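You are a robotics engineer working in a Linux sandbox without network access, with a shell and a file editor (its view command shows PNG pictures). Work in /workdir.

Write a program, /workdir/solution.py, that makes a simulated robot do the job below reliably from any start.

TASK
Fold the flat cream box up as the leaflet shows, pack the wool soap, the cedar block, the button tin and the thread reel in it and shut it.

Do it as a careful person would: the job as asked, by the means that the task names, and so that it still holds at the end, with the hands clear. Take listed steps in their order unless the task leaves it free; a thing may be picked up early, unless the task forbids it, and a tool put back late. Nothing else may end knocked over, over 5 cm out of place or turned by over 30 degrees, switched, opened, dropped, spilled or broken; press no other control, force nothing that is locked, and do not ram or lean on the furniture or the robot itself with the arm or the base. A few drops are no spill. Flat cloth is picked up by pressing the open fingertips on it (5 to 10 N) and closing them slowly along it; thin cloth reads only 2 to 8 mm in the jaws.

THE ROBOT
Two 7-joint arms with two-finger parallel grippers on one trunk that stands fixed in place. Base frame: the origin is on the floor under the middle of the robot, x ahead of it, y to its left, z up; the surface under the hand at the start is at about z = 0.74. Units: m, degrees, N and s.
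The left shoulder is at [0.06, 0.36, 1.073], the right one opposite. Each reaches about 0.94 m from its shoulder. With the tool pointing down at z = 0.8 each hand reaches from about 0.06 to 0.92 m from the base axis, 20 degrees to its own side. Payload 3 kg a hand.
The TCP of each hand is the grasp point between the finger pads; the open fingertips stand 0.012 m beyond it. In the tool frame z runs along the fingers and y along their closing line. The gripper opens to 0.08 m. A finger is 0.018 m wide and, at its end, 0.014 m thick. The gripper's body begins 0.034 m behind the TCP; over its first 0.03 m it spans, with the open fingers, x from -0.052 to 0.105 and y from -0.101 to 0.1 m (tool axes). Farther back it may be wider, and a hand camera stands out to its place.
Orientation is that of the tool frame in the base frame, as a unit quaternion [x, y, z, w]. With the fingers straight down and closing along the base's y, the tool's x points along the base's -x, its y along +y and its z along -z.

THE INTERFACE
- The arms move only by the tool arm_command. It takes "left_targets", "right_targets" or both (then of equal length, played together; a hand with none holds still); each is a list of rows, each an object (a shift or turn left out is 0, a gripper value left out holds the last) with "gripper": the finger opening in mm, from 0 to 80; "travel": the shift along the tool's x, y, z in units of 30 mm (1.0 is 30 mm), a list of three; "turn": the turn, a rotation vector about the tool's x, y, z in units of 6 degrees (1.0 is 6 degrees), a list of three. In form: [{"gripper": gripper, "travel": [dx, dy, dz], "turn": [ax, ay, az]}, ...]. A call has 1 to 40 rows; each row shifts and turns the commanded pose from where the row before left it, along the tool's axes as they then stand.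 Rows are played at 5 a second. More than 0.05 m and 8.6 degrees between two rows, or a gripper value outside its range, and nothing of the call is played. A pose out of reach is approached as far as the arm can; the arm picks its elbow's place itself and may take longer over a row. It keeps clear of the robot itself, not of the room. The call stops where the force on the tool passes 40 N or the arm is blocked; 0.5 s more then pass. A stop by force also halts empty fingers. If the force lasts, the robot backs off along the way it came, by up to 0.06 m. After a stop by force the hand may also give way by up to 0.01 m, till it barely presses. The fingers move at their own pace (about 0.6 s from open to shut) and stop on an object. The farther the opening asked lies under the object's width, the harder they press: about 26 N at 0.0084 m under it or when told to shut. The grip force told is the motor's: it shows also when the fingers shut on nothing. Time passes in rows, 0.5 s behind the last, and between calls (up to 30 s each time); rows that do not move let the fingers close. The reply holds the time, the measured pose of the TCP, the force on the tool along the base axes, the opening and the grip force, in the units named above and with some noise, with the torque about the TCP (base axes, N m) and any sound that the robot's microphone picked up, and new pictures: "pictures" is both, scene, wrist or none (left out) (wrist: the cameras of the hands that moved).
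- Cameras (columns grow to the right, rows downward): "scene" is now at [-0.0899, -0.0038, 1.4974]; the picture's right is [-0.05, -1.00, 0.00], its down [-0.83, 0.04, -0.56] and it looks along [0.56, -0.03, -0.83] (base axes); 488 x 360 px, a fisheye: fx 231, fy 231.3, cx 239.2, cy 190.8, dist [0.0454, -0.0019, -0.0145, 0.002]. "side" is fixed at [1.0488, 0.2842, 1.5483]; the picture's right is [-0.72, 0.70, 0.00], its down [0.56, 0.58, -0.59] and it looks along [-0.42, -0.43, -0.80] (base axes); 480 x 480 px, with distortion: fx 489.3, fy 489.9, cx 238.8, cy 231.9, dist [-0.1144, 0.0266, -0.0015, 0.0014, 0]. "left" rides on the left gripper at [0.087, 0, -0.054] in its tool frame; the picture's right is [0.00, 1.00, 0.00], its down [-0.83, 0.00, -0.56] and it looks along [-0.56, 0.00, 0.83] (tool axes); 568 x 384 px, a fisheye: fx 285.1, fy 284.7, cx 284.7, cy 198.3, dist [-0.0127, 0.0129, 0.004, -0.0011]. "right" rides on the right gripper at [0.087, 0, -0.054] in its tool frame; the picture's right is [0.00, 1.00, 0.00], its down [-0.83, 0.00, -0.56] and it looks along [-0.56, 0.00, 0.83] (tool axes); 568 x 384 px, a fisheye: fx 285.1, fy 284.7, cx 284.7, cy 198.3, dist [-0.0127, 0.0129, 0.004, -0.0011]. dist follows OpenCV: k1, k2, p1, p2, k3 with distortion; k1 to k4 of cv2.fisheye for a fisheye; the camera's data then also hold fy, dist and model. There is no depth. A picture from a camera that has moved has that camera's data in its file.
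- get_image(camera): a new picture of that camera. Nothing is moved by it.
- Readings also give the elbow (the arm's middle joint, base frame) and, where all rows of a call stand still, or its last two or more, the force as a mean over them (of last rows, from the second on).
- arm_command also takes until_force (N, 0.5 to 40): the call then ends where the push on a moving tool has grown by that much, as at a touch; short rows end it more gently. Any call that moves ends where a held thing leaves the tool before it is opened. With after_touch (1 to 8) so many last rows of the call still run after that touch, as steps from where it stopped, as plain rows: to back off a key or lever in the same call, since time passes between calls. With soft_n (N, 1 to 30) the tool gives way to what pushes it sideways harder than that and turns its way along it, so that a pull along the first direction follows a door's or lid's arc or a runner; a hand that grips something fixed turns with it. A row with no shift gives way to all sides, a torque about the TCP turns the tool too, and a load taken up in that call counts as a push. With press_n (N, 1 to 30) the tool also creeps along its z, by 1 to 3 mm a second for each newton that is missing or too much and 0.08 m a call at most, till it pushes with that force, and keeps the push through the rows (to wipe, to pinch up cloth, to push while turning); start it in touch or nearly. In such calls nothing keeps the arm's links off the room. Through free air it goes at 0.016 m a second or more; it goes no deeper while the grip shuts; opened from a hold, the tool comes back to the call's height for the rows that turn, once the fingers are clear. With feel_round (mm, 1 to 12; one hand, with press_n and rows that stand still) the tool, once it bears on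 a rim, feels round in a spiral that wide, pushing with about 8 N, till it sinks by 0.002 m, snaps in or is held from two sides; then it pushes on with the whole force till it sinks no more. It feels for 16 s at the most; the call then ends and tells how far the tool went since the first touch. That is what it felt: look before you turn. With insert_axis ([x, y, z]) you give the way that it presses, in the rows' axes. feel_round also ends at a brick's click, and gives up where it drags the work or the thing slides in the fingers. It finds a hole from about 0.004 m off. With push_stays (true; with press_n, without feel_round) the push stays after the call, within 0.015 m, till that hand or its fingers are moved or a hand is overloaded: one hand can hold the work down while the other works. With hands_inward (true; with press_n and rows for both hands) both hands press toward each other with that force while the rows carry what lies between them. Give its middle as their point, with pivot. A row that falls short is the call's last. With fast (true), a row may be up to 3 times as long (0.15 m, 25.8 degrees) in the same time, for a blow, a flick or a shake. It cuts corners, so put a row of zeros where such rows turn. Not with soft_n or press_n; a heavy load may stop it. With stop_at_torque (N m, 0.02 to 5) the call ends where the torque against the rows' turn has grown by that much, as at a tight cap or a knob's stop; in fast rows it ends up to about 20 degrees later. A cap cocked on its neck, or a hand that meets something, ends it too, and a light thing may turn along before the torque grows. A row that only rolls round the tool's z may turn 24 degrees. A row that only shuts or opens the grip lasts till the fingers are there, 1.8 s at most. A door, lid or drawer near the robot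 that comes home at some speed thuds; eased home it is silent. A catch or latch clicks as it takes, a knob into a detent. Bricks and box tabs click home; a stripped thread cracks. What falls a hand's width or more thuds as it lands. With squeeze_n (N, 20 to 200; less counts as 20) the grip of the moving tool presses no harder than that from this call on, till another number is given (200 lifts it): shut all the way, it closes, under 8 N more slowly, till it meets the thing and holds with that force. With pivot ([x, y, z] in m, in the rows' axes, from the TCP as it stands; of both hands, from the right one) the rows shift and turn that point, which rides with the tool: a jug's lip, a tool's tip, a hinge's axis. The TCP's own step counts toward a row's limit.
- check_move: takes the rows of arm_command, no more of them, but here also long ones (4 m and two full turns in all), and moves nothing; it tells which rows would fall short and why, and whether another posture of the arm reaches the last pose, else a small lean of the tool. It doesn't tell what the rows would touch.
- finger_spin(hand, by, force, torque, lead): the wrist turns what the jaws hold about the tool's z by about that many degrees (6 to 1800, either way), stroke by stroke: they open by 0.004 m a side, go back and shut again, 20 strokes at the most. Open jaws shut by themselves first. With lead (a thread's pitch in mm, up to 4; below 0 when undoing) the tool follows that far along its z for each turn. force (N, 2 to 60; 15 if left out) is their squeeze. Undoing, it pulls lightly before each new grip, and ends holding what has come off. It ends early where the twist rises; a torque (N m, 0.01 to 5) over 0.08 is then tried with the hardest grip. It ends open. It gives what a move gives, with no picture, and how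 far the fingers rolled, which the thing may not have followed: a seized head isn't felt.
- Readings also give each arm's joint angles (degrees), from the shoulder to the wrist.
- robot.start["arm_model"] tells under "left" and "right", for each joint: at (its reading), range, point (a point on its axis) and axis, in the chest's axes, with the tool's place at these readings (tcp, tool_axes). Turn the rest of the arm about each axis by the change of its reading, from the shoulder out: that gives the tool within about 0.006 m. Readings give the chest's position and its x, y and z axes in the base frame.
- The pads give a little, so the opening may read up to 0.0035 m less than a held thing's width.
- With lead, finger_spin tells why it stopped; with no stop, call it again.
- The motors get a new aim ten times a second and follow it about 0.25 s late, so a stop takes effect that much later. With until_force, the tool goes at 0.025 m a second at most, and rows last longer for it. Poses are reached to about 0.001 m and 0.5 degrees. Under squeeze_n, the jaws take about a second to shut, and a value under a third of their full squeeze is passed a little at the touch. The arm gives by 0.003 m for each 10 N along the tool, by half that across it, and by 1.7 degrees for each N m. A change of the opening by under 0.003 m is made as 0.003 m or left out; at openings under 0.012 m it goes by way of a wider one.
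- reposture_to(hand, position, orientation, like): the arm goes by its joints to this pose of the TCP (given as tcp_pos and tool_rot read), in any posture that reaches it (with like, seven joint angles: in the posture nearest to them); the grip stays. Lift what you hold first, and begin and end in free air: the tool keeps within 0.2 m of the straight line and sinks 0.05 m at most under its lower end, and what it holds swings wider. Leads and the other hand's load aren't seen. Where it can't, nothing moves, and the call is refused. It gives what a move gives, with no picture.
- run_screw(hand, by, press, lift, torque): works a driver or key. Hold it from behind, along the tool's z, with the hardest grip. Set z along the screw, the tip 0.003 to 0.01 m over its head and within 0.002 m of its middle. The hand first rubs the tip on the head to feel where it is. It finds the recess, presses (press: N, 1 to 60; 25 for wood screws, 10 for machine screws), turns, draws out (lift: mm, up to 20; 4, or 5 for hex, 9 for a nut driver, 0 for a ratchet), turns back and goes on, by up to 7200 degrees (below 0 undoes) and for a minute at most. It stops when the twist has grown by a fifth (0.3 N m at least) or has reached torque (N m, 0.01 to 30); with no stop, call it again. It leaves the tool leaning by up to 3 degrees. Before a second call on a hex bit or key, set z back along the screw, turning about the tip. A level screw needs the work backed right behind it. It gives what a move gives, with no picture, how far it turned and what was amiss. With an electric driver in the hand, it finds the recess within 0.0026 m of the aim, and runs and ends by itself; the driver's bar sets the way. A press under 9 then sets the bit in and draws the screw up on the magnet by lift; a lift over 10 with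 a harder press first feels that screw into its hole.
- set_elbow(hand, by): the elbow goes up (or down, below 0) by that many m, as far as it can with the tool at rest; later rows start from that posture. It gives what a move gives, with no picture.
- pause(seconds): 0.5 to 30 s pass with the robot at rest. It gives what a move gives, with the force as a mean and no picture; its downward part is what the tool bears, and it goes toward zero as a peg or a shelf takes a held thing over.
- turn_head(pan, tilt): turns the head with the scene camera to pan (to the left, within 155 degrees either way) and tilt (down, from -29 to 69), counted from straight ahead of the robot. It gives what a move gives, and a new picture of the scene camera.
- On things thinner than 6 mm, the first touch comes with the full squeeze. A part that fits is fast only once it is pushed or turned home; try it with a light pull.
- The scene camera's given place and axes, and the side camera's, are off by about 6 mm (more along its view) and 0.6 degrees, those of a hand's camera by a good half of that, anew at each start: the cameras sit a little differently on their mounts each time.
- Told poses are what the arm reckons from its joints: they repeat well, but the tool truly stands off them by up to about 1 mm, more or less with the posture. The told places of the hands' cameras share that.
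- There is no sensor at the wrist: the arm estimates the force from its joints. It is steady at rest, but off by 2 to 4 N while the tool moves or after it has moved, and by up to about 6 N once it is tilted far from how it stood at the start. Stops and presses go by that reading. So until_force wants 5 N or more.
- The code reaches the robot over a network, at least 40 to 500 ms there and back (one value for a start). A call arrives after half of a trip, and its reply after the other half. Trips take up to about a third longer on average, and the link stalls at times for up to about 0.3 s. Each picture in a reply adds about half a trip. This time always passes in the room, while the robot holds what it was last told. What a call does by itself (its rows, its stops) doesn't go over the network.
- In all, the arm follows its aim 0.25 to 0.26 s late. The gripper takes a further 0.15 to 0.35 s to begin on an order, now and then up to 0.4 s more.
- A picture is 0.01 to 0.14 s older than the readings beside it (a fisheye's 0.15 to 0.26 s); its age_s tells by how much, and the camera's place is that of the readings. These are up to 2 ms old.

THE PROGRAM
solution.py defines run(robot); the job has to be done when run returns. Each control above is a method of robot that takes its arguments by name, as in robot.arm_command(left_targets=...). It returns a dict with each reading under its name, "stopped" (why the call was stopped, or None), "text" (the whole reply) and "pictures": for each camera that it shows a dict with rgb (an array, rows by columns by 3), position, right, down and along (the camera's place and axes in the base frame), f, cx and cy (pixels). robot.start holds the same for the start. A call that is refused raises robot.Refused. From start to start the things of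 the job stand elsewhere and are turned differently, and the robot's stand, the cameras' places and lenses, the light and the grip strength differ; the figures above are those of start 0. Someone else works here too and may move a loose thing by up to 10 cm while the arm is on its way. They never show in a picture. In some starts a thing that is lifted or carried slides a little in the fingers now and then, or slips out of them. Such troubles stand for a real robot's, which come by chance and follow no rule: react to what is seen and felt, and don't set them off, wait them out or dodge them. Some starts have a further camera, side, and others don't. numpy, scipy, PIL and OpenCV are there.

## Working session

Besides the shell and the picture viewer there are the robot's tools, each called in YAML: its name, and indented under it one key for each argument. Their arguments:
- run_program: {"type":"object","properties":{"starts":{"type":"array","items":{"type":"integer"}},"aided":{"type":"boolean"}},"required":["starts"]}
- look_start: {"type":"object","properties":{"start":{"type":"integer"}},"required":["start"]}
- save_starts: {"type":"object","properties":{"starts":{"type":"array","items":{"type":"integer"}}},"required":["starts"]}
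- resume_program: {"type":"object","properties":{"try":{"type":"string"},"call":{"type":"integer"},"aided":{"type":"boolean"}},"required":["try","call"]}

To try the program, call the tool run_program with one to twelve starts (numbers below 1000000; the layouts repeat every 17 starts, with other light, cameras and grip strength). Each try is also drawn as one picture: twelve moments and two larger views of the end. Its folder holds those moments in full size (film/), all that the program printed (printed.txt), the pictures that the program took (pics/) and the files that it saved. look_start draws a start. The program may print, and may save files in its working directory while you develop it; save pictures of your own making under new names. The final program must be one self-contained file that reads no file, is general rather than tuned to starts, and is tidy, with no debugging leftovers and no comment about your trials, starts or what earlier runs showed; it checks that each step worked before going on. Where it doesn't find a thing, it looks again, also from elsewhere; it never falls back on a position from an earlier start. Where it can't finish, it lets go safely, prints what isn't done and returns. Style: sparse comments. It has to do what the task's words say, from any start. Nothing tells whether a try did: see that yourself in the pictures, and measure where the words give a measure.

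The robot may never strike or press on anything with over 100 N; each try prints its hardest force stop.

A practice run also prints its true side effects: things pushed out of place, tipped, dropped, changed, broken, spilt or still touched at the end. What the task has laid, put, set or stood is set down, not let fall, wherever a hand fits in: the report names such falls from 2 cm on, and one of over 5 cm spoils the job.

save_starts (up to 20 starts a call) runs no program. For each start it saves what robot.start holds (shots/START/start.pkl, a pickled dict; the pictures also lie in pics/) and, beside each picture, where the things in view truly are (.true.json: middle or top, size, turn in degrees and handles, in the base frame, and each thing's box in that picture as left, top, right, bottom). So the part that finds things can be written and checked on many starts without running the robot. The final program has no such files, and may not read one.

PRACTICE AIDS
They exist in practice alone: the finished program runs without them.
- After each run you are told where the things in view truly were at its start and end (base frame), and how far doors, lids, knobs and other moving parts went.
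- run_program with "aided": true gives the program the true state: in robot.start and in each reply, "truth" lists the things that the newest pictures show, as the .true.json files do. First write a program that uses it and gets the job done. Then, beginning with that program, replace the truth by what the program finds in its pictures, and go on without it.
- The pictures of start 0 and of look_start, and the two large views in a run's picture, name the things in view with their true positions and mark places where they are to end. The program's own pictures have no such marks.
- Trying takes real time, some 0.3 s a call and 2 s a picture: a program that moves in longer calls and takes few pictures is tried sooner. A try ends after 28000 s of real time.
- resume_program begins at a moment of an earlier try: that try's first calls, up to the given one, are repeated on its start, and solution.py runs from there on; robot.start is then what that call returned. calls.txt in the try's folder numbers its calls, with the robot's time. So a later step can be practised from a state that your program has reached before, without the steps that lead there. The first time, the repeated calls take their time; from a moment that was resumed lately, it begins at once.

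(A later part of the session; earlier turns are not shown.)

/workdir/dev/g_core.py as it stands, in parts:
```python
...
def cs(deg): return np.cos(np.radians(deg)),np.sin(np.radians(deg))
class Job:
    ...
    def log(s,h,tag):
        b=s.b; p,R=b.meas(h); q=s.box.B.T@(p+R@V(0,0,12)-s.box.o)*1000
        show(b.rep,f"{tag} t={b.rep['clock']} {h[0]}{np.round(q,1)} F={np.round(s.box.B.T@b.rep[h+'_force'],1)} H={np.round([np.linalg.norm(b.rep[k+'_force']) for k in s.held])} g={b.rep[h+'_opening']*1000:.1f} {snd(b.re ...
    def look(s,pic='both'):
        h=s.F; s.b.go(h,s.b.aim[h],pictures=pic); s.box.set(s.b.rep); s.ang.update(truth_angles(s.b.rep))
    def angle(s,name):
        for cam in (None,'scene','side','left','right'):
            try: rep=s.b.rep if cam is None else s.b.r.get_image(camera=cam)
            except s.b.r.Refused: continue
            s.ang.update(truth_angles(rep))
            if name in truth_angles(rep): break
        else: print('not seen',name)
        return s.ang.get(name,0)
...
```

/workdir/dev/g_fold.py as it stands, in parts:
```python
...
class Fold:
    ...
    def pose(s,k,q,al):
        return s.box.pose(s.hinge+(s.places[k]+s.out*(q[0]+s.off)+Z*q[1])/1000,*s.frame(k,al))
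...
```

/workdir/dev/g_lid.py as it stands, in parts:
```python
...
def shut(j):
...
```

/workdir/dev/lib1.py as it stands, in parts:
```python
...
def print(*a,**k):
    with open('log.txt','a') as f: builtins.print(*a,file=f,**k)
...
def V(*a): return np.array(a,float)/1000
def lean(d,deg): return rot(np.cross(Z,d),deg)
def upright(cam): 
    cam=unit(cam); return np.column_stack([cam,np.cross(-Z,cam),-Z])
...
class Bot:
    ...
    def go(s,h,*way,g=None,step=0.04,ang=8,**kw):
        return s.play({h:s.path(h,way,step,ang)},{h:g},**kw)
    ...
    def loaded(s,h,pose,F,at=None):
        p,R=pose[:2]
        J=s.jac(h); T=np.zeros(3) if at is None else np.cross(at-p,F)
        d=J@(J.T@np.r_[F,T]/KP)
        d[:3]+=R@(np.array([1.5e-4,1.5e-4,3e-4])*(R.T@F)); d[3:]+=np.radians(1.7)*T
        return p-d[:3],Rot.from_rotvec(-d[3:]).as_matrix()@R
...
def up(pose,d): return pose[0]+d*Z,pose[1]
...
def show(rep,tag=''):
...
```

```bash
cd /workdir/dev; cat g_front.py g_lid.py m6.py; cat mk lg lgs
```

```text
def chain(f,t,i,r):
    p=np.array([-66,1.5])
    for a,l in ((f,39.4),(f+t,7),(f+t+i,r)):
        c,n=cs(a); p=p+l*np.array([-c,n])
    return p-1.5*np.array([n,c])
class Front:
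    L=81.8; G=44; T=12.8
    def __init__(s,j):
        s.j,s.b,s.box,s.h=j,j.b,j.box,j.F; s.off=0
        s.R0=upright(X*np.sign((s.box.B@X)[0])*-1); s.sg=np.sign(s.R0[1,1])
    def pose(s,y,z,al=0,g=None):
        g=s.G if g is None else g
        return s.box.pose(V(0,y-s.off,z),lean(-Y,al)@s.R0,V(0,(s.T+g/2)*s.sg,12))+(g,)
    def tip(s):
        p,R=s.b.meas(s.h); g=s.b.rep[s.h+'_opening']*1000
        return (s.box.B.T@(p+R@V(0,(s.T+g/2)*s.sg,12)-s.box.o)*1000)[1:]+(s.off,0)
    def edge(s,th,al,F,N=0,drop=0):
        c,n=cs(th); x,z=wall_point(th,s.L)
        return s.b.loaded(s.h,s.pose(-66-x,z-drop,al),s.box.B@(-Y*c+Z*n)*F+N*Z)
    def log(s,t): s.j.log(s.h,t+' %s ff=%.0f'%(np.round(s.tip(),1),s.b.rep[s.h+'_finger_force']))
    def lift(s):
        b,h=s.b,s.h; Fr=7
        P=s.pose(-152,0,-3); s.j.enter(h,P,s.G,d=0.02)
        b.go(h,up(P,0.002),b.loaded(h,P,3*Z),step=0.005)
        for k in range(3):
            b.go(h,s.edge(0,-3,Fr,N=3),step=0.003); d=-66-s.L-s.tip()[0]; s.off+=d
            if d>-0.8: break
        s.log('touch %.1f'%s.off)
        b.go(h,*[s.edge(th,np.interp(th,[5,40],[-3,10]),np.interp(th,[20,45],[Fr,5])) for th in range(4,45,5)]); s.log('lifted')
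        b.go(h,s.pose(-152,40,3),s.pose(-156,12,0),pictures='wrist'); s.log('rest')
    def rise(s):
        b,h=s.b,s.h
        s.box.set(b.rep); A=truth_angles(b.rep); E=chain(A['front wall'],A['wall top'],A['inner wall'],35.6)
        th0=np.degrees(np.arctan2(E[1],-66-E[0])); m=5; r=35.6-m
        b.go(h,s.pose(E[0]-4,E[1]-m,0),*[s.edge(th,0,5,drop=m) for th in np.linspace(th0,27,4)],step=0.008); s.log('again')
        b.go(h,*[s.pose(*(chain(*q,35.6)-(-0.7,m)),0) for q in ((19,24,12),(21,38,12),(25,53,12))],step=0.005); s.log('bent')
        W=[((34,54,12,r),0),((44,55,12,r),3),((54,55,12,r),6),((62,56,12,r),6),((70,58,12,r),5),((75,62,12,r),4)]
        b.go(h,*[s.pose(*chain(*q),al) for q,al in W],step=0.005,pictures='wrist'); s.log('over')
        j=s.j; P=j.held.pop(j.K); b.go(j.K,up(P,0.004),(P[0]+s.box.B@V(0,35,8),P[1]),(P[0]+s.box.B@V(0,70,70),P[1]),step=0.02); s.log('alone')
    def pads(s,yi,z,yo):
        return s.pose(yi+s.T,z,0,yi-yo)
    def roll(s):
        b,h=s.b,s.h
        for q in [(-51,54,-92),(-46,47,-85),(-43,41,-80),(-42,33,-76),(-42,26,-73),(-42,19,-70),(-42,13,-70),(-42,8,-70),(-47,8,-69),(-52,8,-68),(-57,8,-67),(-60,8,-65),(-62,8,-62)]:
            b.go(h,s.pads(*q),step=0.004,pictures='wrist' if q[1] in (26,13) or q[0] in (-52,-62) else 'none'); s.log(str(q))
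        b.go(h,s.pads(-50,8,-75),s.pads(-50,8,-75),pictures='wrist'); s.log('open')
        b.go(h,s.pads(-25,8,-85),s.pads(-25,8,-85),s.pads(-25,70,-85),step=0.01,pictures='both'); s.log('left')
def front(j):
    j.hold(j.K,0,52,tilt=24,g=0,N=24,d=0.02)
    f=Front(j); f.lift(); f.rise(); f.roll()
def tow(j,d,turn=0):
    b,box,h=j.b,j.box,j.F
    R0=upright(-X*np.sign((box.B@X)[0]))
    P=box.pose(V(0,-62.5,16),R0,V(0,0,12))
    b.go(h,up(P,0.07),g=36); b.go(h,P,step=0.012); b.go(h,P,g=2); j.log(h,'pinch')
    T=rot(Z,turn); Q=(box.o+box.B@d+T@(P[0]-box.o),T@P[1])
    b.go(h,Q,step=0.008,ang=3); b.go(h,Q,g=36); b.go(h,up(Q,0.07),step=0.02,pictures='both'); j.log(h,'towed'); box.set(b.rep)
def wings(j,top=160):
    for sx in (1,-1):
        name=('right' if sx>0 else 'left')+' lid wing'
        fold_panel(j,[(Fold(j,j.K,name,V(76.8*sx,0,0),sx*X,30.2,Y,(187*Y,200*Y)),j.F,-14*sx,(126,126),80),
                      (Fold(j,j.F,name,V(76.8*sx,0,0),sx*X,30.2,-Y,(160*Y,152*Y),leans=(8,8)),j.K,-14*sx,(215,215),80)][:1],top,85)
def flap(j):
    k=np.sign((j.box.B@X)[0])
    fold_panel(j,[(Fold(j,j.K,'lid flap',V(0,227.3,0),Y,33.2,-k*X,(-54*k*X,)*2,leans=(12,12),push=14,g=70),j.F,14*k,(148,148),50)],92,40,dwell=0.5)
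def lid_point(bk,l,r,f=None,rf=0):
    p=np.array([66.5,1.5])
    for a,d in ((bk,39.8),(bk+l,r))+(() if f is None else ((bk+l+f,rf),)):
        c,n=cs(a); p=p+d*np.array([c,n])
    return p+1.5*np.array([n,-c])
def behind(j,q,al,g=0,inner=False):
    R0=upright(-X*np.sign((j.box.B@X)[0])); sg=np.sign(R0[1,1])
    return j.box.pose(V(0,*q),lean(Y,al)@R0,V(0,-sg*(g/2+12.8*(not inner)),12))+(g,)
def back_wall(j):
    b,box,h=j.b,j.box,j.K
    j.hold(j.F,0,-30,tilt=12,N=20,g=70,d=0)
    f0=j.angle('lid flap')
    at=lambda bk,l,f,r=21:behind(j,lid_point(bk,l,121,f,r),np.interp(bk,[0,30],[22,30]))
    j.enter(h,behind(j,(262,16),22),0,d=0); b.go(h,behind(j,(262,16),22),at(0,0,80),step=0.008); j.log(h,'touch')
    for W in ([(3,2),(6,5),(10,8),(15,11),(22,13),(30,14)],[(t,14) for t in range(38,72,8)],[(78,14),(85,14),(91,14)]):
        b.go(h,*[at(bk,l,78) for bk,l in W],pictures='wrist'); j.log(h,'rise')
    b.rep=b.r.pause(seconds=3); j.angle('back wall'); j.angle('lid'); print(j.ang)
    b.go(h,*[at(t,l,f) for t,l,f in ((80,10,75),(65,7,70),(50,4,60),(40,0,40))],behind(j,(220,160),20),pictures='both'); j.log(h,'left')
    j.unhold(j.F)
def shut(j):
    b,box,h=j.b,j.box,j.K; G=60; al=30
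    F=lambda y,z:box.pose(V(0,y,z),lean(-Y,42)@upright(-Y),V(-8.5,0,12))
    P=box.pose(V(0,-64.5,42.7),lean(-Y,42)@upright(-Y),V(8.5,0,12))
    b.go(j.F,(P[0]+box.B@V(0,-12,50),P[1]),up(P,0.008),g=70); b.go(j.F,b.loaded(j.F,P,20*Z),step=0.004); j.held[j.F]=P; j.log(j.F,'hold')
    on=lambda bk,l,r,g=0:behind(j,lid_point(bk,l,r),al,g)
    b.go(h,on(34,0,175)); b.go(h,on(34,0,105),*[on(t,0,105) for t in (45,55,65,75,85)],step=0.02); j.log(h,'raised')
    b.go(h,*[on(90,l,r,G) for l,r in ((5,105),(15,100),(25,95),(35,88),(45,80),(54,74))],step=0.012,pictures='wrist'); j.log(h,'over')
    def down(l,y=68):
        yf=y-G*cs(al)[0]; c,n=cs(90-l)
        if 90-l>al: yf-=12.8*cs(al)[0]
        z=41.3+1.5/c+(66.5-yf)*n/c
        return behind(j,(yf,z),al,G,90-l<=al)
    b.go(h,down(58,71),down(63,70),step=0.005); j.log(h,'63')
    del j.held[j.F]; b.go(j.F,up(P,0.002),F(-85,56),F(-90,66),step=0.01); j.log(j.F,'aside')
    b.go(h,down(69),step=0.004,pictures='both'); j.log(h,'69')
    for y in (-70,-60,-52):
        b.go(j.F,F(y,66 if y<-55 else 63),step=0.004,pictures='both'); j.log(j.F,'push')
    for l,y,z in ((73,-52,58),(77,-53,56)):
        b.play({h:b.path(h,[down(l)],0.002),j.F:b.path(j.F,[F(y,z)],0.003)},pictures='both'); j.log(h,'l=%d'%l)
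    b.go(j.F,F(-85,60),step=0.008); j.log(j.F,'aside')
    for l in (82,87,92,96):
        b.go(h,down(l),step=0.003); j.log(h,'l=%d'%l)
    b.rep=b.r.pause(seconds=10)
    b.go(h,down(92,71),down(80,74),step=0.002,pictures='both'); j.log(h,'eased')
    b.go(h,up(b.aim[h],0.08),step=0.008,pictures='both'); j.log(h,'left')
    j.withdraw(); b.rep=b.r.pause(seconds=20)
def run(robot):
    j=Job(robot); b=j.b; j.mid=170
    try:
        tow(j,V(0,-25,0)); j.withdraw(); flap(j); j.mid=0; back_wall(j); shut(j)
    except Abort: pass
    show(robot.get_image(camera='side'))
#!/bin/bash
cd /workdir/dev; cat "$@" > ../solution.py; python3 -m py_compile ../solution.py
#!/bin/bash
d=${1:-$(ls -dt /workdir/runs/*|head -1)}
cat $d/log.txt | sed -E 's/H=\[\] //; s/box=\[//; s/, 0.74[0-9]\]//; s/ t0//' | sed -E "s/,? (${3:-zzz})=[-0-9.]*//g" | cut -c1-${2:-220}
#!/bin/bash
n=$(ls /workdir/runs | tail -1 | cut -d_ -f1)
for d in $(ls -dv /workdir/runs/${2:-$n}_*); do echo "== $(basename $d)"; /workdir/dev/lg $d ${1:-150}; done
```

View /workdir/start0/pics/000_side.png

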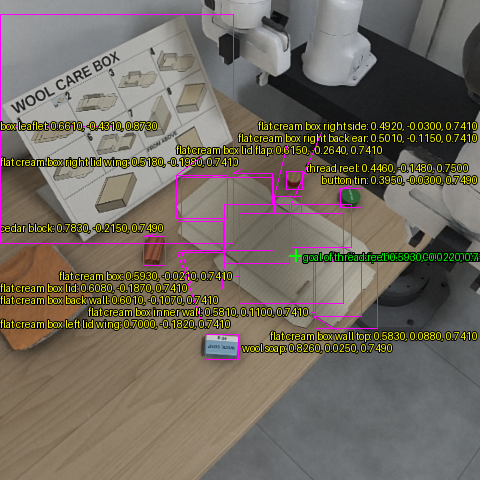

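```bash
cd /workdir; ls runs | tail -8; ls runs/079_start0; tail -40 runs/079_start0/calls.txt; dev/lg runs/079_start0 200 'Rside|Lside|Rfe|Lfe|Rbe|Lbe|front|top|inner'; cat dev/mont.py dev/cam.py; ls view
```

```text
072_start0
073_start0
074_start0
075_start0
076_start0
077_start0
078_start0
079_start0
calls.txt
film
film.png
log.txt
pics
printed.txt
solution.py
122 270.8 s arm_command
123 272.6 s arm_command
124 275.2 s arm_command
125 276.6 s arm_command
126 277.7 s arm_command
127 278.5 s arm_command
128 280.8 s arm_command
129 281.9 s arm_command
130 287.2 s arm_command
131 297.9 s pause
132 300.6 s arm_command
133 302.2 s arm_command
134 304.8 s arm_command
135 307.8 s arm_command
136 310.4 s arm_command
137 311.6 s arm_command
138 313.0 s arm_command
139 314.3 s arm_command
140 315.7 s arm_command
141 317.6 s arm_command
142 321.9 s arm_command
143 323.7 s arm_command
144 328.4 s arm_command
145 329.8 s arm_command
146 331.0 s arm_command
147 331.9 s arm_command
148 334.1 s arm_command
149 335.1 s arm_command
150 338.8 s arm_command
151 339.9 s pause
152 342.0 s arm_command
153 343.4 s arm_command
154 345.3 s arm_command
155 347.3 s arm_command
156 349.1 s arm_command
157 351.8 s arm_command
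158 353.6 s arm_command
159 355.4 s arm_command
160 357.1 s arm_command
161 357.3 s get_image
pinch t=311.6 l[  0.1 -63.4  16. ] F=[2.2 1.3 1.4] g=9.5  | 0.615, 0.04 -180.0, Lwing=96.1
towed t=315.7 l[  0.8 -88.5  86.3] F=[1.8 0.7 0.3] g=35.3  | 0.614, 0.065 -180.0, Lwing=96.1
room [0.047]
hold t=323.7 l[-12.3 154.9   5.8] F=[ 4.8 -5.6 23.8] g=49.7  | 0.614, 0.064 -180.0, Lwing=96.1, Rwing=94.5
touch 0.5 -0.2 t=331.9 r[ 46.7 308.7   4.1] F=[ 1.4 11.7  4.7] H=[25.] g=68.3  | 0.614, 0.064 -180.0, Lwing=96.1, Rwing=94.5
lifted 3.4 t=334.1 r[ 47.  300.3  19.5] F=[0.1 8.8 2.8] H=[25.] g=68.6  | 0.615, 0.065 180.0, Lwing=96.1, Rwing=94.5, flap=41.1
over [-0.9 -1.4] t=339.9 r[ 46.8 275.3  26. ] F=[-0.2  4.2 -1.3] H=[25.] g=69.6  | 0.615, 0.065 180.0, Lwing=96.1, Rwing=94.5, flap=100.2
done t=342.0 r[ 47.9 300.   56.7] F=[-2.2 -1.1  1.3] H=[24.] g=70.3  | 0.615, 0.064 180.0, Lwing=96.1, Rwing=94.5, flap=52.7
hold t=349.1 l[  1.4 -23.5   4.6] F=[ 3.6  0.2 16. ] g=69.3  | 0.615, 0.064 180.0, flap=52.6
touch t=353.6 r[  0.2 244.5  17.8] F=[-1.6  4.3  1.3] H=[16.] g=0.0  | 0.615, 0.064 180.0, flap=83.2
rise t=355.4 r[  1.7 187.9 117.4] F=[0.7 2.2 1.6] H=[15.] g=0.0  | 0.615, 0.064 180.0, flap=77.0, lid=26.7
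rise t=357.1 r[  1.2  83.5 161. ] F=[-1.2  1.   2.2] H=[17.] g=0.0  | 0.615, 0.064 180.0, flap=65.8, lid=56.0
   gap (-9, 2) of 3
 | 0.615, 0.064 180.0, flap=65.7, lid=56.1
import sys,cv2,numpy as np,glob,os
# usage: mont.py run pattern [cols] [scale] [from] [to]
run=sorted(glob.glob('/workdir/runs/%s*'%sys.argv[1]))[0] if sys.argv[1]!='last' else sorted(glob.glob('/workdir/runs/*'),key=os.path.getmtime)[-1]
fs=sorted(sum([glob.glob(run+'/'+('' if '/' in p else 'pics/')+p) for p in sys.argv[2].split(',')],[]))
fs=[f for f in fs if f.endswith('png') and not os.path.basename(f).startswith('000_')]
cols=int(sys.argv[3]) if len(sys.argv)>3 else 3
sc=float(sys.argv[4]) if len(sys.argv)>4 else 1
if len(sys.argv)>5: fs=fs[int(sys.argv[5]):int(sys.argv[6]) if len(sys.argv)>6 else None]
ims=[cv2.imread(f) for f in fs]
H=max(i.shape[0] for i in ims); Wd=max(i.shape[1] for i in ims)
out=[]
for f,i in zip(fs,ims):
    c=np.zeros((H,Wd,3),np.uint8); c[:i.shape[0],:i.shape[1]]=i
    c=cv2.resize(c,None,fx=sc,fy=sc,interpolation=cv2.INTER_CUBIC if sc>1 else cv2.INTER_AREA)
    cv2.putText(c,os.path.basename(f)[:-4],(5,18),0,0.6,(0,0,255),2); out.append(c)
while len(out)%cols: out.append(np.zeros_like(out[0]))
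cv2.imwrite('/workdir/view/m.png',np.vstack([np.hstack(out[i:i+cols]) for i in range(0,len(out),cols)]))
print(run,len(fs))
import numpy as np, cv2, json
def load(path):
    c=json.load(open(path.replace('.png','.json')))
    c={k:(np.array(v) if isinstance(v,list) else v) for k,v in c.items()}
    c['rgb']=cv2.imread(path)[...,::-1].copy()
    return c
def project(c,P):
    d=np.asarray(P,float)-c['position']
    x,y,z=d@c['right'],d@c['down'],d@c['along']
    k=c['dist']
    if c['model']=='fisheye':
        r=np.hypot(x,y)+1e-12; t=np.arctan2(r,z); t2=t*t
        s=t*(1+t2*(k[0]+t2*(k[1]+t2*(k[2]+t2*k[3]))))/r
        u,v=x*s,y*s
    else:
        a,b=x/z,y/z; r2=a*a+b*b; s=1+r2*(k[0]+r2*(k[1]+r2*k[4]))
        u=a*s+2*k[2]*a*b+k[3]*(r2+2*a*a); v=b*s+k[2]*(r2+2*b*b)+2*k[3]*a*b
    return np.stack([c['cx']+c['f']*u,c['cy']+c['fy']*v],-1)
def ortho(c,o,ex,ey,xr,yr,res):
    xs=np.arange(xr[0],xr[1],res); ys=np.arange(yr[0],yr[1],res)
    P=np.asarray(o)+xs[None,:,None]*np.asarray(ex)+ys[:,None,None]*np.asarray(ey)
    uv=project(c,P).astype(np.float32)
    return cv2.remap(c['rgb'],uv[...,0],uv[...,1],cv2.INTER_CUBIC)
a.png
all_left0.png
all_left1.png
all_right0.png
all_right1.png
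all_scene0.png
all_scene1.png
all_side0.png
all_side1.png
b.png
l1.png
l2.png
m.png
s0_left.png
s0_right.png
s0_scene.png
s0_side.png
```

View /workdir/view/a.png

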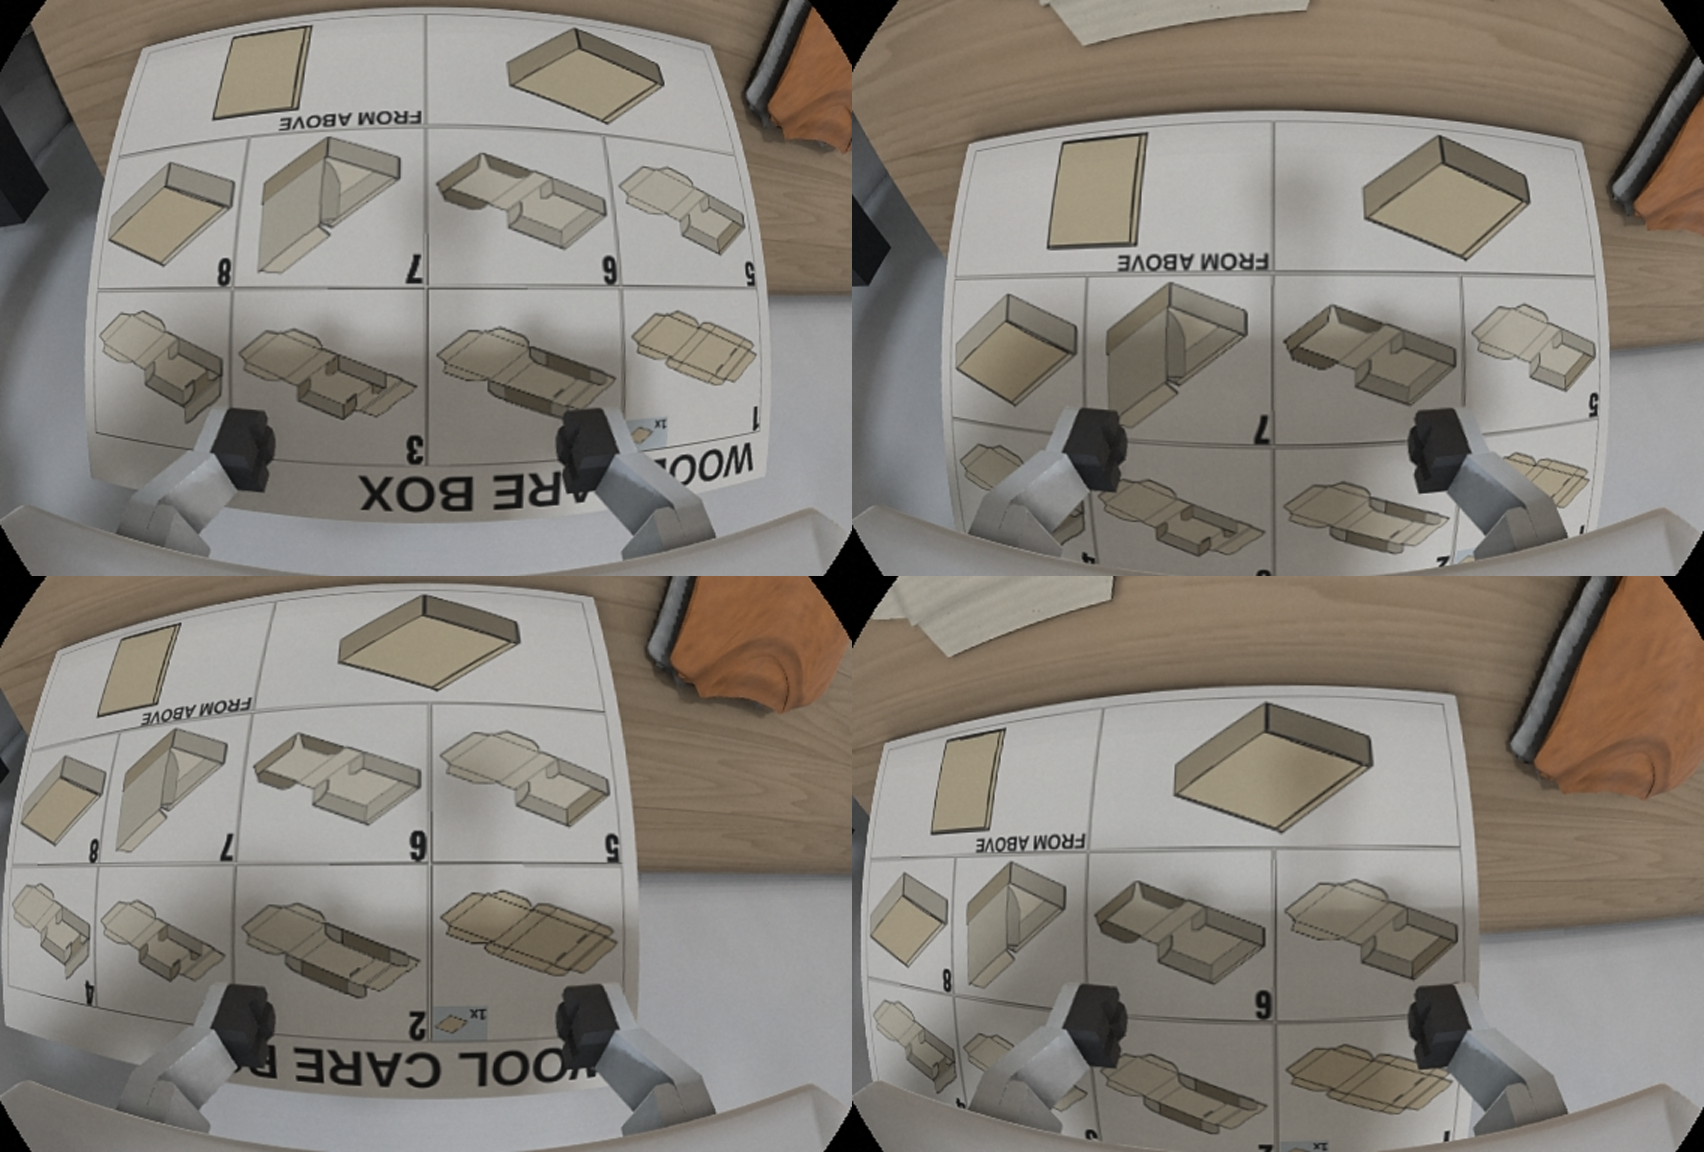

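```bash
cd /workdir; ls runs/077_start0/pics runs/074_start0/pics | head -80; grep -l leaflet -r runs/*/solution.py | head; ls runs | head -30
```

```text
runs/074_start0/pics:
209_right.json
209_right.png
211_right.json
211_right.png
215_right.json
215_right.png
215_scene.json
215_scene.png
221_right.json
221_right.png
221_scene.json
221_scene.png
222_right.json
222_right.png
222_scene.json
222_scene.png
223_right.json
223_right.png
223_scene.json
223_scene.png
224_side.json
224_side.png

runs/077_start0/pics:
208_right.json
208_right.png
210_right.json
210_right.png
214_right.json
214_right.png
214_scene.json
214_scene.png
221_right.json
221_right.png
222_right.json
222_right.png
223_right.json
223_right.png
224_right.json
224_right.png
225_right.json
225_right.png
226_right.json
226_right.png
227_right.json
227_right.png
228_side.json
228_side.png
002_start0
003_start0
004_start0
005_start0
006_start0
007_start0
008_start0
009_start0
010_start0
011_start0
012_start0
013_start0
014_start0
015_start0
016_start0
017_start0
018_start0
019_start0
020_start0
021_start0
022_start0
023_start0
024_start0
025_start0
026_start0
027_start0
028_start0
029_start0
030_start0
031_start0
```

View /workdir/view/l2.png

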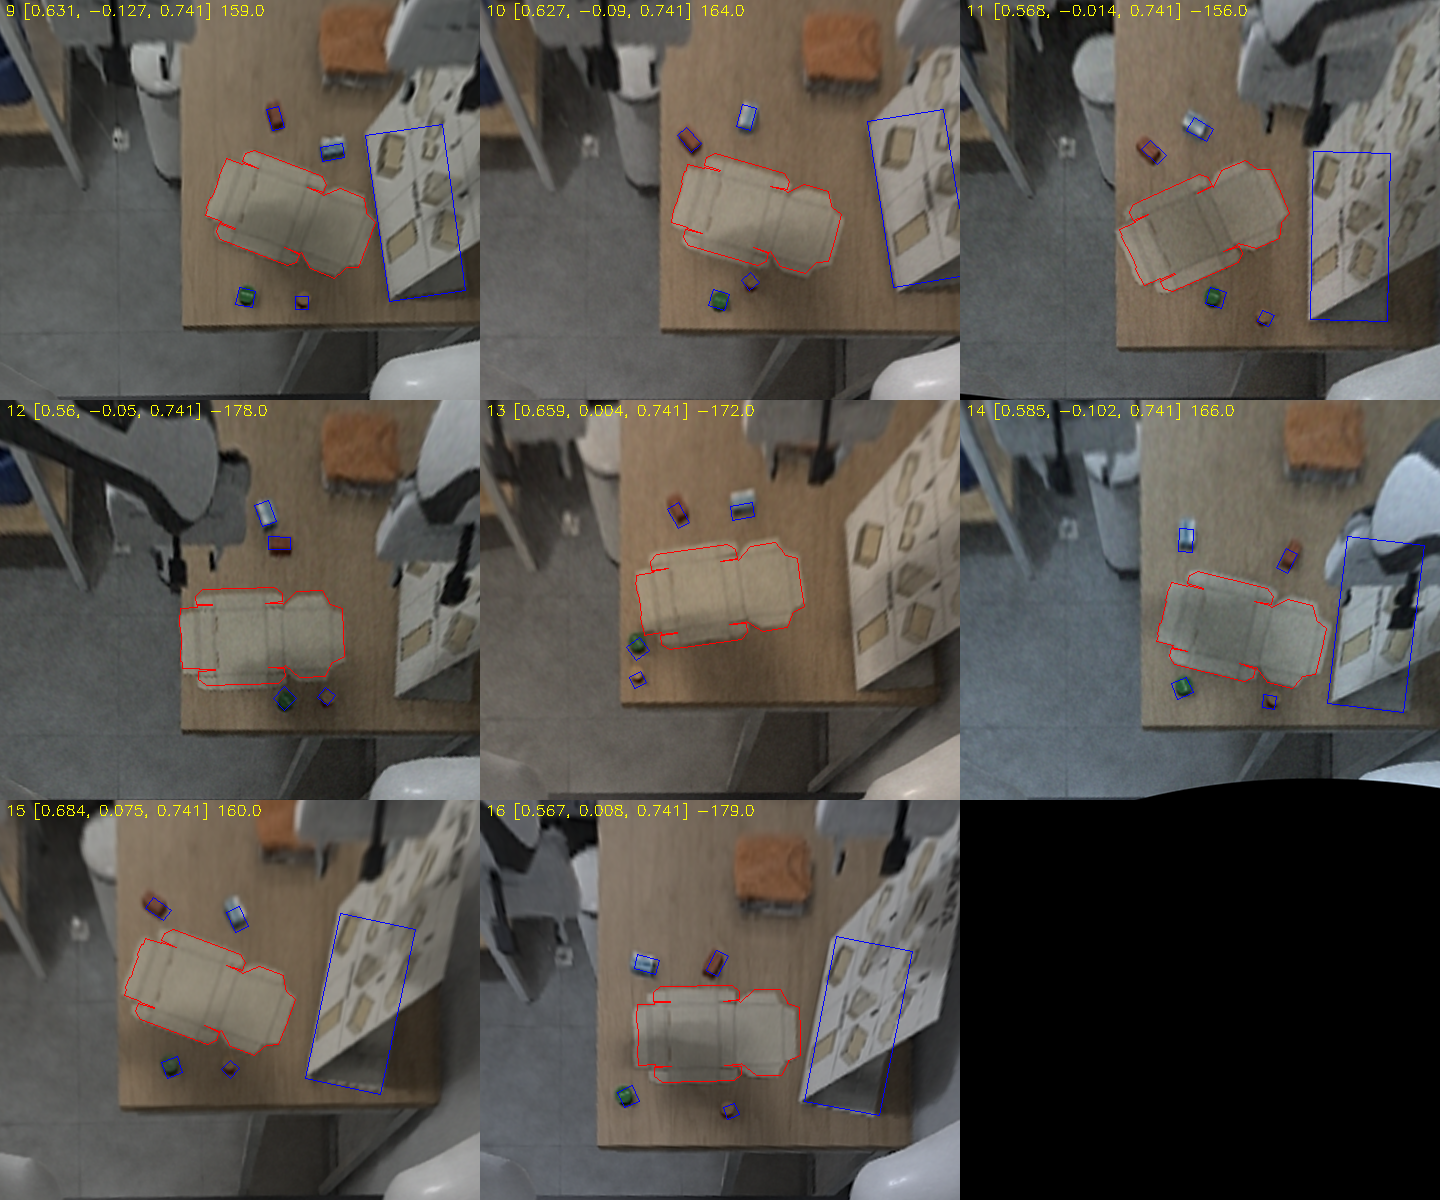

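```bash
cd /workdir; sed -n '/def back_wall/,$p' runs/077_start0/solution.py; dev/lg runs/077_start0 200 'Rside|Lside|Rfe|Lfe|Rbe|Lbe|front|top|inner' | tail -24; cat runs/077_start0/printed.txt | tail -20
```

```text
def back_wall(j):
    b,box,h=j.b,j.box,j.K; k=np.sign((box.B@X)[0])
    j.hold(j.F,0,-20,tilt=12,N=20,g=70,d=0)
    f=Fold(j,h,'back wall',V(0,66.5,0),Y,162.3,-k*X,(0*X,0*X),leans=(12,12),push=7)
    P=f.pose(0,(f.L+16,0),-3); j.enter(h,P,0,d=0.0); Q=f.pose(0,(f.L+3,0),-3)
    b.go(h,up(P,0.002),up(Q,0.002),b.loaded(h,Q,3*Z),step=0.005)
    for n in range(3):
        b.go(h,f.edge(0,0,-3,7,N=3),step=0.003); d=f.tip(0)[0]-f.L; f.off+=d
        if d>-0.8: break
    j.log(h,'touch %.1f'%f.off)
    b.go(h,*[f.edge(0,th,np.interp(th,[1,30],[-3,12]),np.interp(th,[15,45],[6,4])) for th in (1,3,6,*range(10,59,4))],pictures='wrist'); j.log(h,'lifted')
    b.go(h,f.pose(0,wall_point(50,f.L),10),f.pose(0,wall_point(38,f.L+4),8),f.pose(0,wall_point(30,f.L+25),8),step=0.02)
    b.go(h,on_lid(j,30,0,160,15),g=50,pictures='wrist'); j.log(h,'turned')
    t0=j.angle('back wall'); t1=t0-6
    b.go(h,on_lid(j,t1,0,140,20),on_lid(j,t1,0,106,20),*[on_lid(j,t,0,np.interp(t,[t1,90],[106,110]),20) for t in np.linspace(t1+4,96,12)],step=0.015)
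    b.rep=b.r.pause(seconds=10); j.log(h,'up'); j.angle('back wall'); j.angle('lid'); print(j.ang)
    b.go(h,*[on_lid(j,t,0,110,20) for t in (80,70,60,50,42)],on_lid(j,42,0,150,20),on_lid(j,60,0,190,20),pictures='both'); j.log(h,'left')
    j.unhold(j.F)
def shut(j):
    b,box,h=j.b,j.box,j.K
    P=box.pose(V(0,-65,42.7),lean(-Y,38)@upright(-Y),V(8.5,0,12))
    b.go(j.F,(P[0]+box.B@V(0,-12,50),P[1]),up(P,0.008),g=70); b.go(j.F,b.loaded(j.F,P,20*Z),step=0.004); j.held[j.F]=P; j.log(j.F,'hold')
    b.go(h,on_lid(j,38,0,170,20),g=50); b.go(h,on_lid(j,38,0,105,20),*[on_lid(j,t,0,105,20) for t in (50,60,70,80,89)],step=0.02); j.log(h,'raised'); last=0
    for l in (30,50,62,68,72,76,80,84,88,91,93):
        b.go(h,*[on_lid(j,89,a,np.interp(a,[0,40],[105,95]),np.interp(a,[30,60,90],[20,30,20])) for a in np.arange(l,last,-8)[::-1]],step=0.01,pictures='wrist'); last=l; j.log(h,'l=%d'%l)
        if l==80:
            del j.held[j.F]; b.go(j.F,up(P,0.002),(P[0]+box.B@V(0,-25,2),P[1]),(P[0]+box.B@V(0,-24,-18),P[1]),step=0.01); j.log(j.F,'aside')
    b.rep=b.r.pause(seconds=10)
    b.go(h,up(b.aim[h],0.005),step=0.002,pictures='both'); j.log(h,'eased')
    b.go(h,up(b.aim[h],0.08),step=0.008,pictures='both'); j.log(h,'left')
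    j.withdraw()
def run(robot):
    j=Job(robot); b=j.b; j.mid=0
    try:
        back_wall(j); shut(j)
    except Abort: pass
    show(robot.get_image(camera='side'))
hold t=363.7 l[  1.1 -12.1   4.5] F=[ 4.6  0.9 17. ] g=69.6  | 0.617, 0.064 180.0, Rwing=94.5, flap=90.6
touch 1.3 t=369.0 r[ -7.8 242.7   2.7] F=[-0.3  9.   8.7] H=[18.] g=0.0  | 0.617, 0.064 180.0, Lwing=96.1, flap=111.6
lifted t=372.9 r[ -7.3 167.  135.8] F=[-2.   3.6  0.6] H=[18.] g=0.0  | 0.617, 0.065 180.0, back=45.9, flap=91.2, lid=14.9
turned t=377.8 r[  0.2 248.2  97.4] F=[ 0.8 -1.2  0.6] H=[18.] g=50.0  | 0.617, 0.064 180.0, back=14.9, flap=90.7
up t=395.5 r[  1.3  60.2 147.2] F=[ 0.1 -1.1  0.5] H=[19.] g=50.0  | 0.617, 0.065 180.0, Rwing=94.5, back=88.1, flap=90.7, lid=10.8
{'inner wall': 97.5, 'front wall': 89.3, 'wall top': 81.3, 'lid flap': 90.7, 'left front ear': 89.5, 'right side': 90.4, 'left side': 88.3, 'right back ear': 88.2, 'left back ear': 87.6, 'back wall': 
left t=397.9 r[  0.9 190.9 196.4] F=[-1.7  1.   1.1] H=[18.] g=50.0  | 0.617, 0.065 180.0, back=45.7, flap=90.7, lid=2.4
hold t=404.6 l[  0.6 -58.   47.5] F=[ 0.3  0.2 17.1] H=[17.] g=69.3  | 0.617, 0.065 180.0, back=45.6, flap=90.7, lid=2.4
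raised t=409.2 r[  0.7  78.7 142.6] F=[-2.5  1.2  0.3] H=[18.] g=50.0  | 0.617, 0.065 180.0, Lwing=96.1, Rwing=94.5, back=83.8, flap=90.7, lid=7.1
l=30 t=411.5 r[  0.6  29.5 123.1] F=[-1.   1.7  0.8] H=[19.] g=50.4  | 0.617, 0.065 180.0 t1, Lwing=96.1, Rwing=94.5, back=90.7, flap=90.7, lid=27.1
l=50 t=413.2 r[ 0.6  4.9 99.8] F=[-1.6  0.2  2.1] H=[18.] g=50.4  | 0.617, 0.065 180.0, Lwing=96.1, Rwing=94.5, back=90.6, flap=90.7, lid=47.8
l=62 t=414.5 r[ 0.6 -7.1 83.6] F=[-3.8  1.  -0.1] H=[18.] g=50.4  | 0.617, 0.065 180.0, Lwing=96.1, Rwing=94.5, back=90.7, flap=90.7, lid=59.9
l=68 t=415.4 r[  0.4 -10.3  78. ] F=[-1.5  5.3  6.5] H=[17.] g=50.4  | 0.617, 0.065 180.0, Lwing=96.1, Rwing=94.5, back=90.7, flap=90.6, lid=64.4
l=72 t=416.3 r[ -0.  -11.2  77.2] F=[ 4.7 11.4 18.9] H=[16.] g=50.4  | 0.618, 0.065 180.0, Lwing=96.1, Rwing=94.5, back=90.9, flap=90.4, lid=64.3
l=76 t=417.1 r[ -0.2 -11.4  77.1] F=[ 6.6 16.1 30.1] H=[15.] g=50.4  | 0.618, 0.066 180.0, Lwing=96.1, Rwing=94.5, back=90.9, flap=90.3, lid=64.4
STOP stopped in row 1 (right hand): the force on the tool passed its limit at 50 N (the readings are from after the stop); the commanded pose is now the measured one []
 | 0.619, 0.066 -180.0, Lwing=96.1, Rwing=94.5, back=90.7, flap=89.9, lid=64.6
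```

```bash
cd /workdir/dev; python3 - <<'E'
s=open('g_lid.py').read()
a=s.index('def back_wall'); b=s.index('def shut')
s=s[:a]+'''def hold_rim(j,N=20):
    b,box=j.b,j.box
    P=box.pose(V(0,-63.5,42.7),lean(-Y,40)@upright(-Y),V(8.5,0,12))
    b.go(j.F,(P[0]+box.B@V(0,-12,50),P[1]),g=70); b.go(j.F,up(P,0.008),step=0.012); b.go(j.F,b.loaded(j.F,P,N*Z),step=0.004); j.held[j.F]=P; j.log(j.F,'hold')
    return P
def back_wall(j):
    b,box,h=j.b,j.box,j.K
    hold_rim(j)
    R0=upright(-X*np.sign((box.B@X)[0]))
    def at(th,out=0,r=14):
        al=np.interp(th,[0,25,90],[15,12,-32])
        q=np.array([66.5,1.5])+(160.8+0.7)*np.array(cs(th))+r*np.array(cs(90-al))+out*np.array(cs(-al))
        return box.pose(V(0,*q),lean(Y,al)@R0,V(0,0,12))
    b.go(h,at(0,6,70),g=44); b.go(h,at(0,6,16),step=0.012); b.go(h,at(0),g=24); b.go(h,at(0),g=0); j.log(h,'pinch')
    for W in (range(2,30,4),range(30,62,4),range(62,91,4)):
        b.go(h,*[at(t) for t in W],pictures='wrist'); j.log(h,'rise')
    b.rep=b.r.pause(seconds=8); j.angle('back wall'); j.angle('lid'); print(j.ang)
    b.go(h,*[at(t) for t in range(86,49,-4)]); j.log(h,'down'); b.go(h,at(50),g=50,pictures='wrist'); j.log(h,'open')
    b.go(h,at(50,0,70),step=0.015,pictures='both'); j.log(h,'left')
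'''+s[b:]
s=s.replace('''    P=box.pose(V(0,-64.5,42.7),lean(-Y,42)@upright(-Y),V(8.5,0,12))
    b.go(j.F,(P[0]+box.B@V(0,-12,50),P[1]),up(P,0.008),g=70); b.go(j.F,b.loaded(j.F,P,20*Z),step=0.004); j.held[j.F]=P; j.log(j.F,'hold')
''','''    P=j.held.get(j.F) or hold_rim(j)
''').replace("b.go(h,on(34,0,175)); b.go(h,on(34,0,105)","b.go(h,up(on(40,0,215),0.03),on(34,0,175)); b.go(h,on(34,0,105)")
open('g_lid.py','w').write(s)
E
cat > m6.py <<'E'
def run(robot):
    j=Job(robot); b=j.b
    try:
        j.look(); back_wall(j); shut(j)
    except Abort: pass
    show(robot.get_image(camera='side'))
E
./mk lib1.py g_core.py g_fold.py g_front.py g_lid.py m6.py
```

```text
(no output)
```

resume_program:
  try: "079_start0"
  call: 154
  aided: true

```text
start 0: the program ran to its end; ended at 444 s after 41 calls; force stops 0; side effects: none; picture: runs/080_start0/film.png
truly, at the start (base frame, m): flat cream box middle [0.593, -0.021, 0.741], turned -175.0 degrees; wool soap middle [0.826, 0.025, 0.749], turned -48.0 degrees; flat cream box inside top [0.593, -0.022, 0.743], turned -175.0 degrees; cedar block middle [0.783, -0.215, 0.749], turned -140.0 degrees; button tin middle [0.395, -0.03, 0.749], turned 49.0 degrees; thread reel middle [0.446, -0.148, 0.75], turned 32.0 degrees; flat cream box right lid wing middle [0.518, -0.198, 0.741], turned to 0.0 degrees (shut 90.0, open 0.0); flat cream box lid flap middle [0.615, -0.264, 0.741], turned to 0.0 degrees (shut 90.0, open 0.0); box leaflet middle [0.661, -0.431, 0.873], turned -180.0 degrees; flat cream box lid middle [0.608, -0.187, 0.741], turned to -0.0 degrees (shut 90.0, open 0.0); flat cream box right back ear middle [0.501, -0.115, 0.741], turned to 0.0 degrees (shut 90.0, open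 0.0); flat cream box back wall middle [0.601, -0.107, 0.741], turned to -0.0 degrees (shut 90.0, open 0.0); flat cream box inner wall middle [0.581, 0.11, 0.741], turned to 0.0 degrees (shut 90.0, open 0.0); flat cream box left lid wing middle [0.7, -0.182, 0.741], turned to 0.0 degrees (shut 90.0, open 0.0); flat cream box right side middle [0.492, -0.03, 0.741], turned to 0.0 degrees (shut 90.0, open 0.0); flat cream box wall top middle [0.583, 0.088, 0.741], turned to -0.0 degrees (shut 90.0, open 0.0)
truly, at the end (base frame, m): flat cream box middle [0.617, 0.115, 0.741], turned 180.0 degrees; wool soap middle [0.826, 0.025, 0.749], turned -48.0 degrees; flat cream box inside top [0.617, 0.113, 0.743], turned 180.0 degrees; cedar block middle [0.783, -0.215, 0.749], turned -140.0 degrees; button tin middle [0.395, -0.03, 0.749], turned 49.0 degrees; thread reel middle [0.446, -0.148, 0.75], turned 32.0 degrees; flat cream box wall top middle [0.617, 0.178, 0.781], turned to 81.5 degrees (shut 90.0, open 0.0); flat cream box front wall middle [0.617, 0.182, 0.761], turned to 89.3 degrees (shut 90.0, open 0.0); flat cream box inner wall middle [0.617, 0.175, 0.762], turned to 97.4 degrees (shut 90.0, open 0.0); flat cream box right front ear middle [0.56, 0.179, 0.761], turned to 89.5 degrees (shut 90.0, open 0.0); flat cream box lid middle [0.616, 0.04, 0.832], turned to 52.5 degrees (shut 90.0, open 0.0); flat cream box back wall middle [0.616, 0.036, 0.757], turned to 52.2 degrees (shut 90.0, open 0.0); flat cream box right side middle [0.535, 0.115, 0.761], turned to 90.4 degrees (shut 90.0, open 0.0); flat cream box left side middle [0.699, 0.114, 0.761], turned to 88.6 degrees (shut 90.0, open 0.0); flat cream box right lid wing middle [0.54, 0.055, 0.831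], turned to 94.5 degrees (shut 90.0, open 0.0); flat cream box lid flap middle [0.616, 0.068, 0.9], turned to 38.1 degrees (shut 90.0, open 0.0)
truly, parts that move: flat cream box right lid wing turns from 90 (shut) to 0 (open) degrees: 0 at the start, 0 to 94.5 on the way, 94.5 at the end; flat cream box lid flap turns from 90 (shut) to 0 (open) degrees: 0 at the start, 0 to 100.2 on the way, 38.1 at the end; flat cream box lid turns from 90 (shut) to 0 (open) degrees: -0 at the start, -0 to 87 on the way, 52.5 at the end; flat cream box right back ear turns from 90 (shut) to 0 (open) degrees: 0 at the start, 0 to 90.1 on the way, 89.2 at the end; flat cream box back wall turns from 90 (shut) to 0 (open) degrees: -0 at the start, -0.1 to 90.6 on the way, 52.2 at the end; flat cream box inner wall turns from 90 (shut) to 0 (open) degrees: 0 at the start, 0 to 99.2 on the way, 97.4 at the end; flat cream box left lid wing turns from 90 (shut) to 0 (open) degrees: 0 at the start, 0 to 96.1 on the way, 95.9 at the end; flat cream box right side turns from 90 (shut) to 0 (open) degrees: 0 at the start, 0 to 90.4 on the way, 90.4 at the end
```

```bash
cd /workdir; dev/lg "" 200 'Rside|Lside|Rfe|Lfe|Rbe|Lbe|front|top|inner'
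```

```text
hold t=350.3 l[  0.2 -56.9  47.8] F=[ 0.9  0.3 14.8] H=[15.] g=69.6  | 0.615, 0.064 180.0, Rwing=94.5, flap=52.6
pinch t=356.4 r[  1.  233.2  15.8] F=[-0.7  2.   2.9] H=[15.] g=2.4  | 0.615, 0.064 180.0, Lwing=96.1, Rwing=94.5, flap=75.5
rise t=358.5 r[  0.8 216.2  86.6] F=[-1.8  2.7  2. ] H=[15.] g=2.4  | 0.615, 0.065 180.0 t1, Lwing=96.1, Rwing=94.5, flap=51.1, lid=13.4
rise t=360.8 r[  0.7 151.3 152.7] F=[-0.2  2.3 -0.1] H=[16.] g=2.4  | 0.615, 0.065 180.0, Lwing=96.1, Rwing=94.5, flap=39.8, lid=15.1
rise t=363.2 r[  0.2  60.3 175.8] F=[-4.9  1.1  4.2] H=[15.] g=2.4  | 0.616, 0.065 180.0, Lwing=96.1, Rwing=94.5, flap=30.0, lid=13.0
not seen back wall
{'wall top': 81.4, 'inner wall': 97.5, 'front wall': 89.3, 'lid flap': 30.2, 'left side': 88.4, 'left back ear': 87.6, 'right side': 90.4, 'right back ear': 88.3, 'back wall': -0.1, 'right lid wing': 
down t=375.2 r[  0.6 169.4 141. ] F=[-0.3  1.   3.4] H=[16.] g=2.4  | 0.616, 0.065 180.0, Lwing=96.1, Rwing=94.5, flap=44.3, lid=4.2
open t=376.9 r[  0.6 169.7 139.8] F=[0.4 0.4 1.7] H=[15.] g=49.7  | 0.616, 0.065 180.0, Lwing=96.1, Rwing=94.5, flap=44.8, lid=2.7
left t=378.4 r[  0.6 164.9 195.8] F=[0.1 0.1 1.2] H=[15.] g=49.7  | 0.616, 0.065 180.0, flap=44.8, lid=2.7
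raised t=384.4 r[  0.4  92.  139.5] F=[-0.1 -0.   1.6] H=[15.] g=0.0  | 0.616, 0.065 180.0, Lwing=96.1, Rwing=94.5, flap=52.8, lid=8.5
over t=387.5 r[ 0.7 45.5 65.2] F=[ 1.7 -0.7  1.6] H=[16.] g=60.2  | 0.616, 0.065 180.0, Lwing=96.1, Rwing=94.5, back=90.6, flap=52.8, lid=52.1
63 t=389.0 r[ 0.6 45.3 53.7] F=[-0.1 -1.3  1.2] H=[16.] g=60.2  | 0.616, 0.065 180.0, Lwing=96.1, Rwing=94.5, back=90.6, flap=52.8, lid=60.2
aside t=391.1 l[ -0.4 -97.6  60.6] F=[-1.3  1.  -0.4] g=69.6  | 0.616, 0.065 180.0, Lwing=96.1, Rwing=94.5, back=90.6, flap=52.8, lid=60.1
69 t=392.1 r[ 0.  42.6 48.2] F=[-0.6 -1.2  2. ] g=60.2  | 0.616, 0.065 180.0, Rwing=94.5, back=90.6, flap=52.8, lid=66.2
push t=393.8 l[ -0.2 -77.   60.8] F=[-1.   0.5  0.3] g=69.6  | 0.616, 0.065 180.0, Rwing=94.5, back=90.6, flap=52.8, lid=66.4
push t=395.2 l[ -0.1 -68.7  60.1] F=[ 0.5 -3.9  0.6] g=69.6  | 0.616, 0.065 -180.0, Rwing=94.5, back=90.1, flap=67.5, lid=64.5
push t=396.5 l[ -0.4 -61.2  57.1] F=[-0.8 -2.7 -0.8] g=69.6  | 0.616, 0.065 -180.0, Rwing=94.5, back=90.2, flap=84.6, lid=63.0
l=73 t=397.7 r[-0.5 43.9 48.8] F=[1.7 2.  8.6] g=60.2  | 0.616, 0.065 -180.0, Lwing=96.1, Rwing=94.5, back=89.8, flap=85.7, lid=65.6
l=77 t=398.9 r[-0.5 43.6 47.2] F=[ 2.5  3.1 12.9] g=60.5  | 0.616, 0.065 180.0, Rwing=94.5, back=89.0, flap=82.7, lid=68.1
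aside t=400.7 l[ -0.5 -92.3  55. ] F=[ 0.3  2.1 -0.1] g=69.6  | 0.616, 0.065 -180.0, Rwing=94.5, back=88.9, flap=41.5, lid=76.1
l=82 t=401.8 r[ 0.4 42.8 36. ] F=[ 0.5 -0.2  1.6] g=60.2  | 0.616, 0.065 -180.0, Rwing=94.5, back=88.8, flap=41.5, lid=81.2
l=87 t=402.8 r[ 0.4 42.8 31.5] F=[ 0.  -0.8  3.5] g=60.5  | 0.616, 0.065 -180.0, Rwing=94.5, back=88.9, flap=40.9, lid=85.8
l=92 t=403.8 r[ 0.4 42.1 30.5] F=[1.8 0.6 9.2] g=60.9  | 0.616, 0.065 -180.0, Rwing=94.5, back=89.6, flap=35.9, lid=85.9
l=96 t=404.9 r[ 0.3 42.1 29.3] F=[ 3.4  0.2 13.8] g=61.2  | 0.616, 0.065 -180.0, Rwing=94.5, back=89.6, flap=27.7, lid=86.8
eased t=417.8 r[ 0.3 49.  36. ] F=[-0.2 -0.8  0.4] g=60.2  | 0.617, 0.063 -180.0, Lwing=96.1, Rwing=94.5, back=85.6, flap=38.1, lid=83.8
left t=420.5 r[ -0.2  49.1 115.8] F=[-2.5  0.4  0.1] g=59.8  | 0.617, 0.115 180.0, Lwing=95.9, Rwing=94.5, flap=38.1, lid=53.4
 | 0.617, 0.115 180.0, Rwing=94.5, back=52.2, flap=38.1, lid=52.5
```

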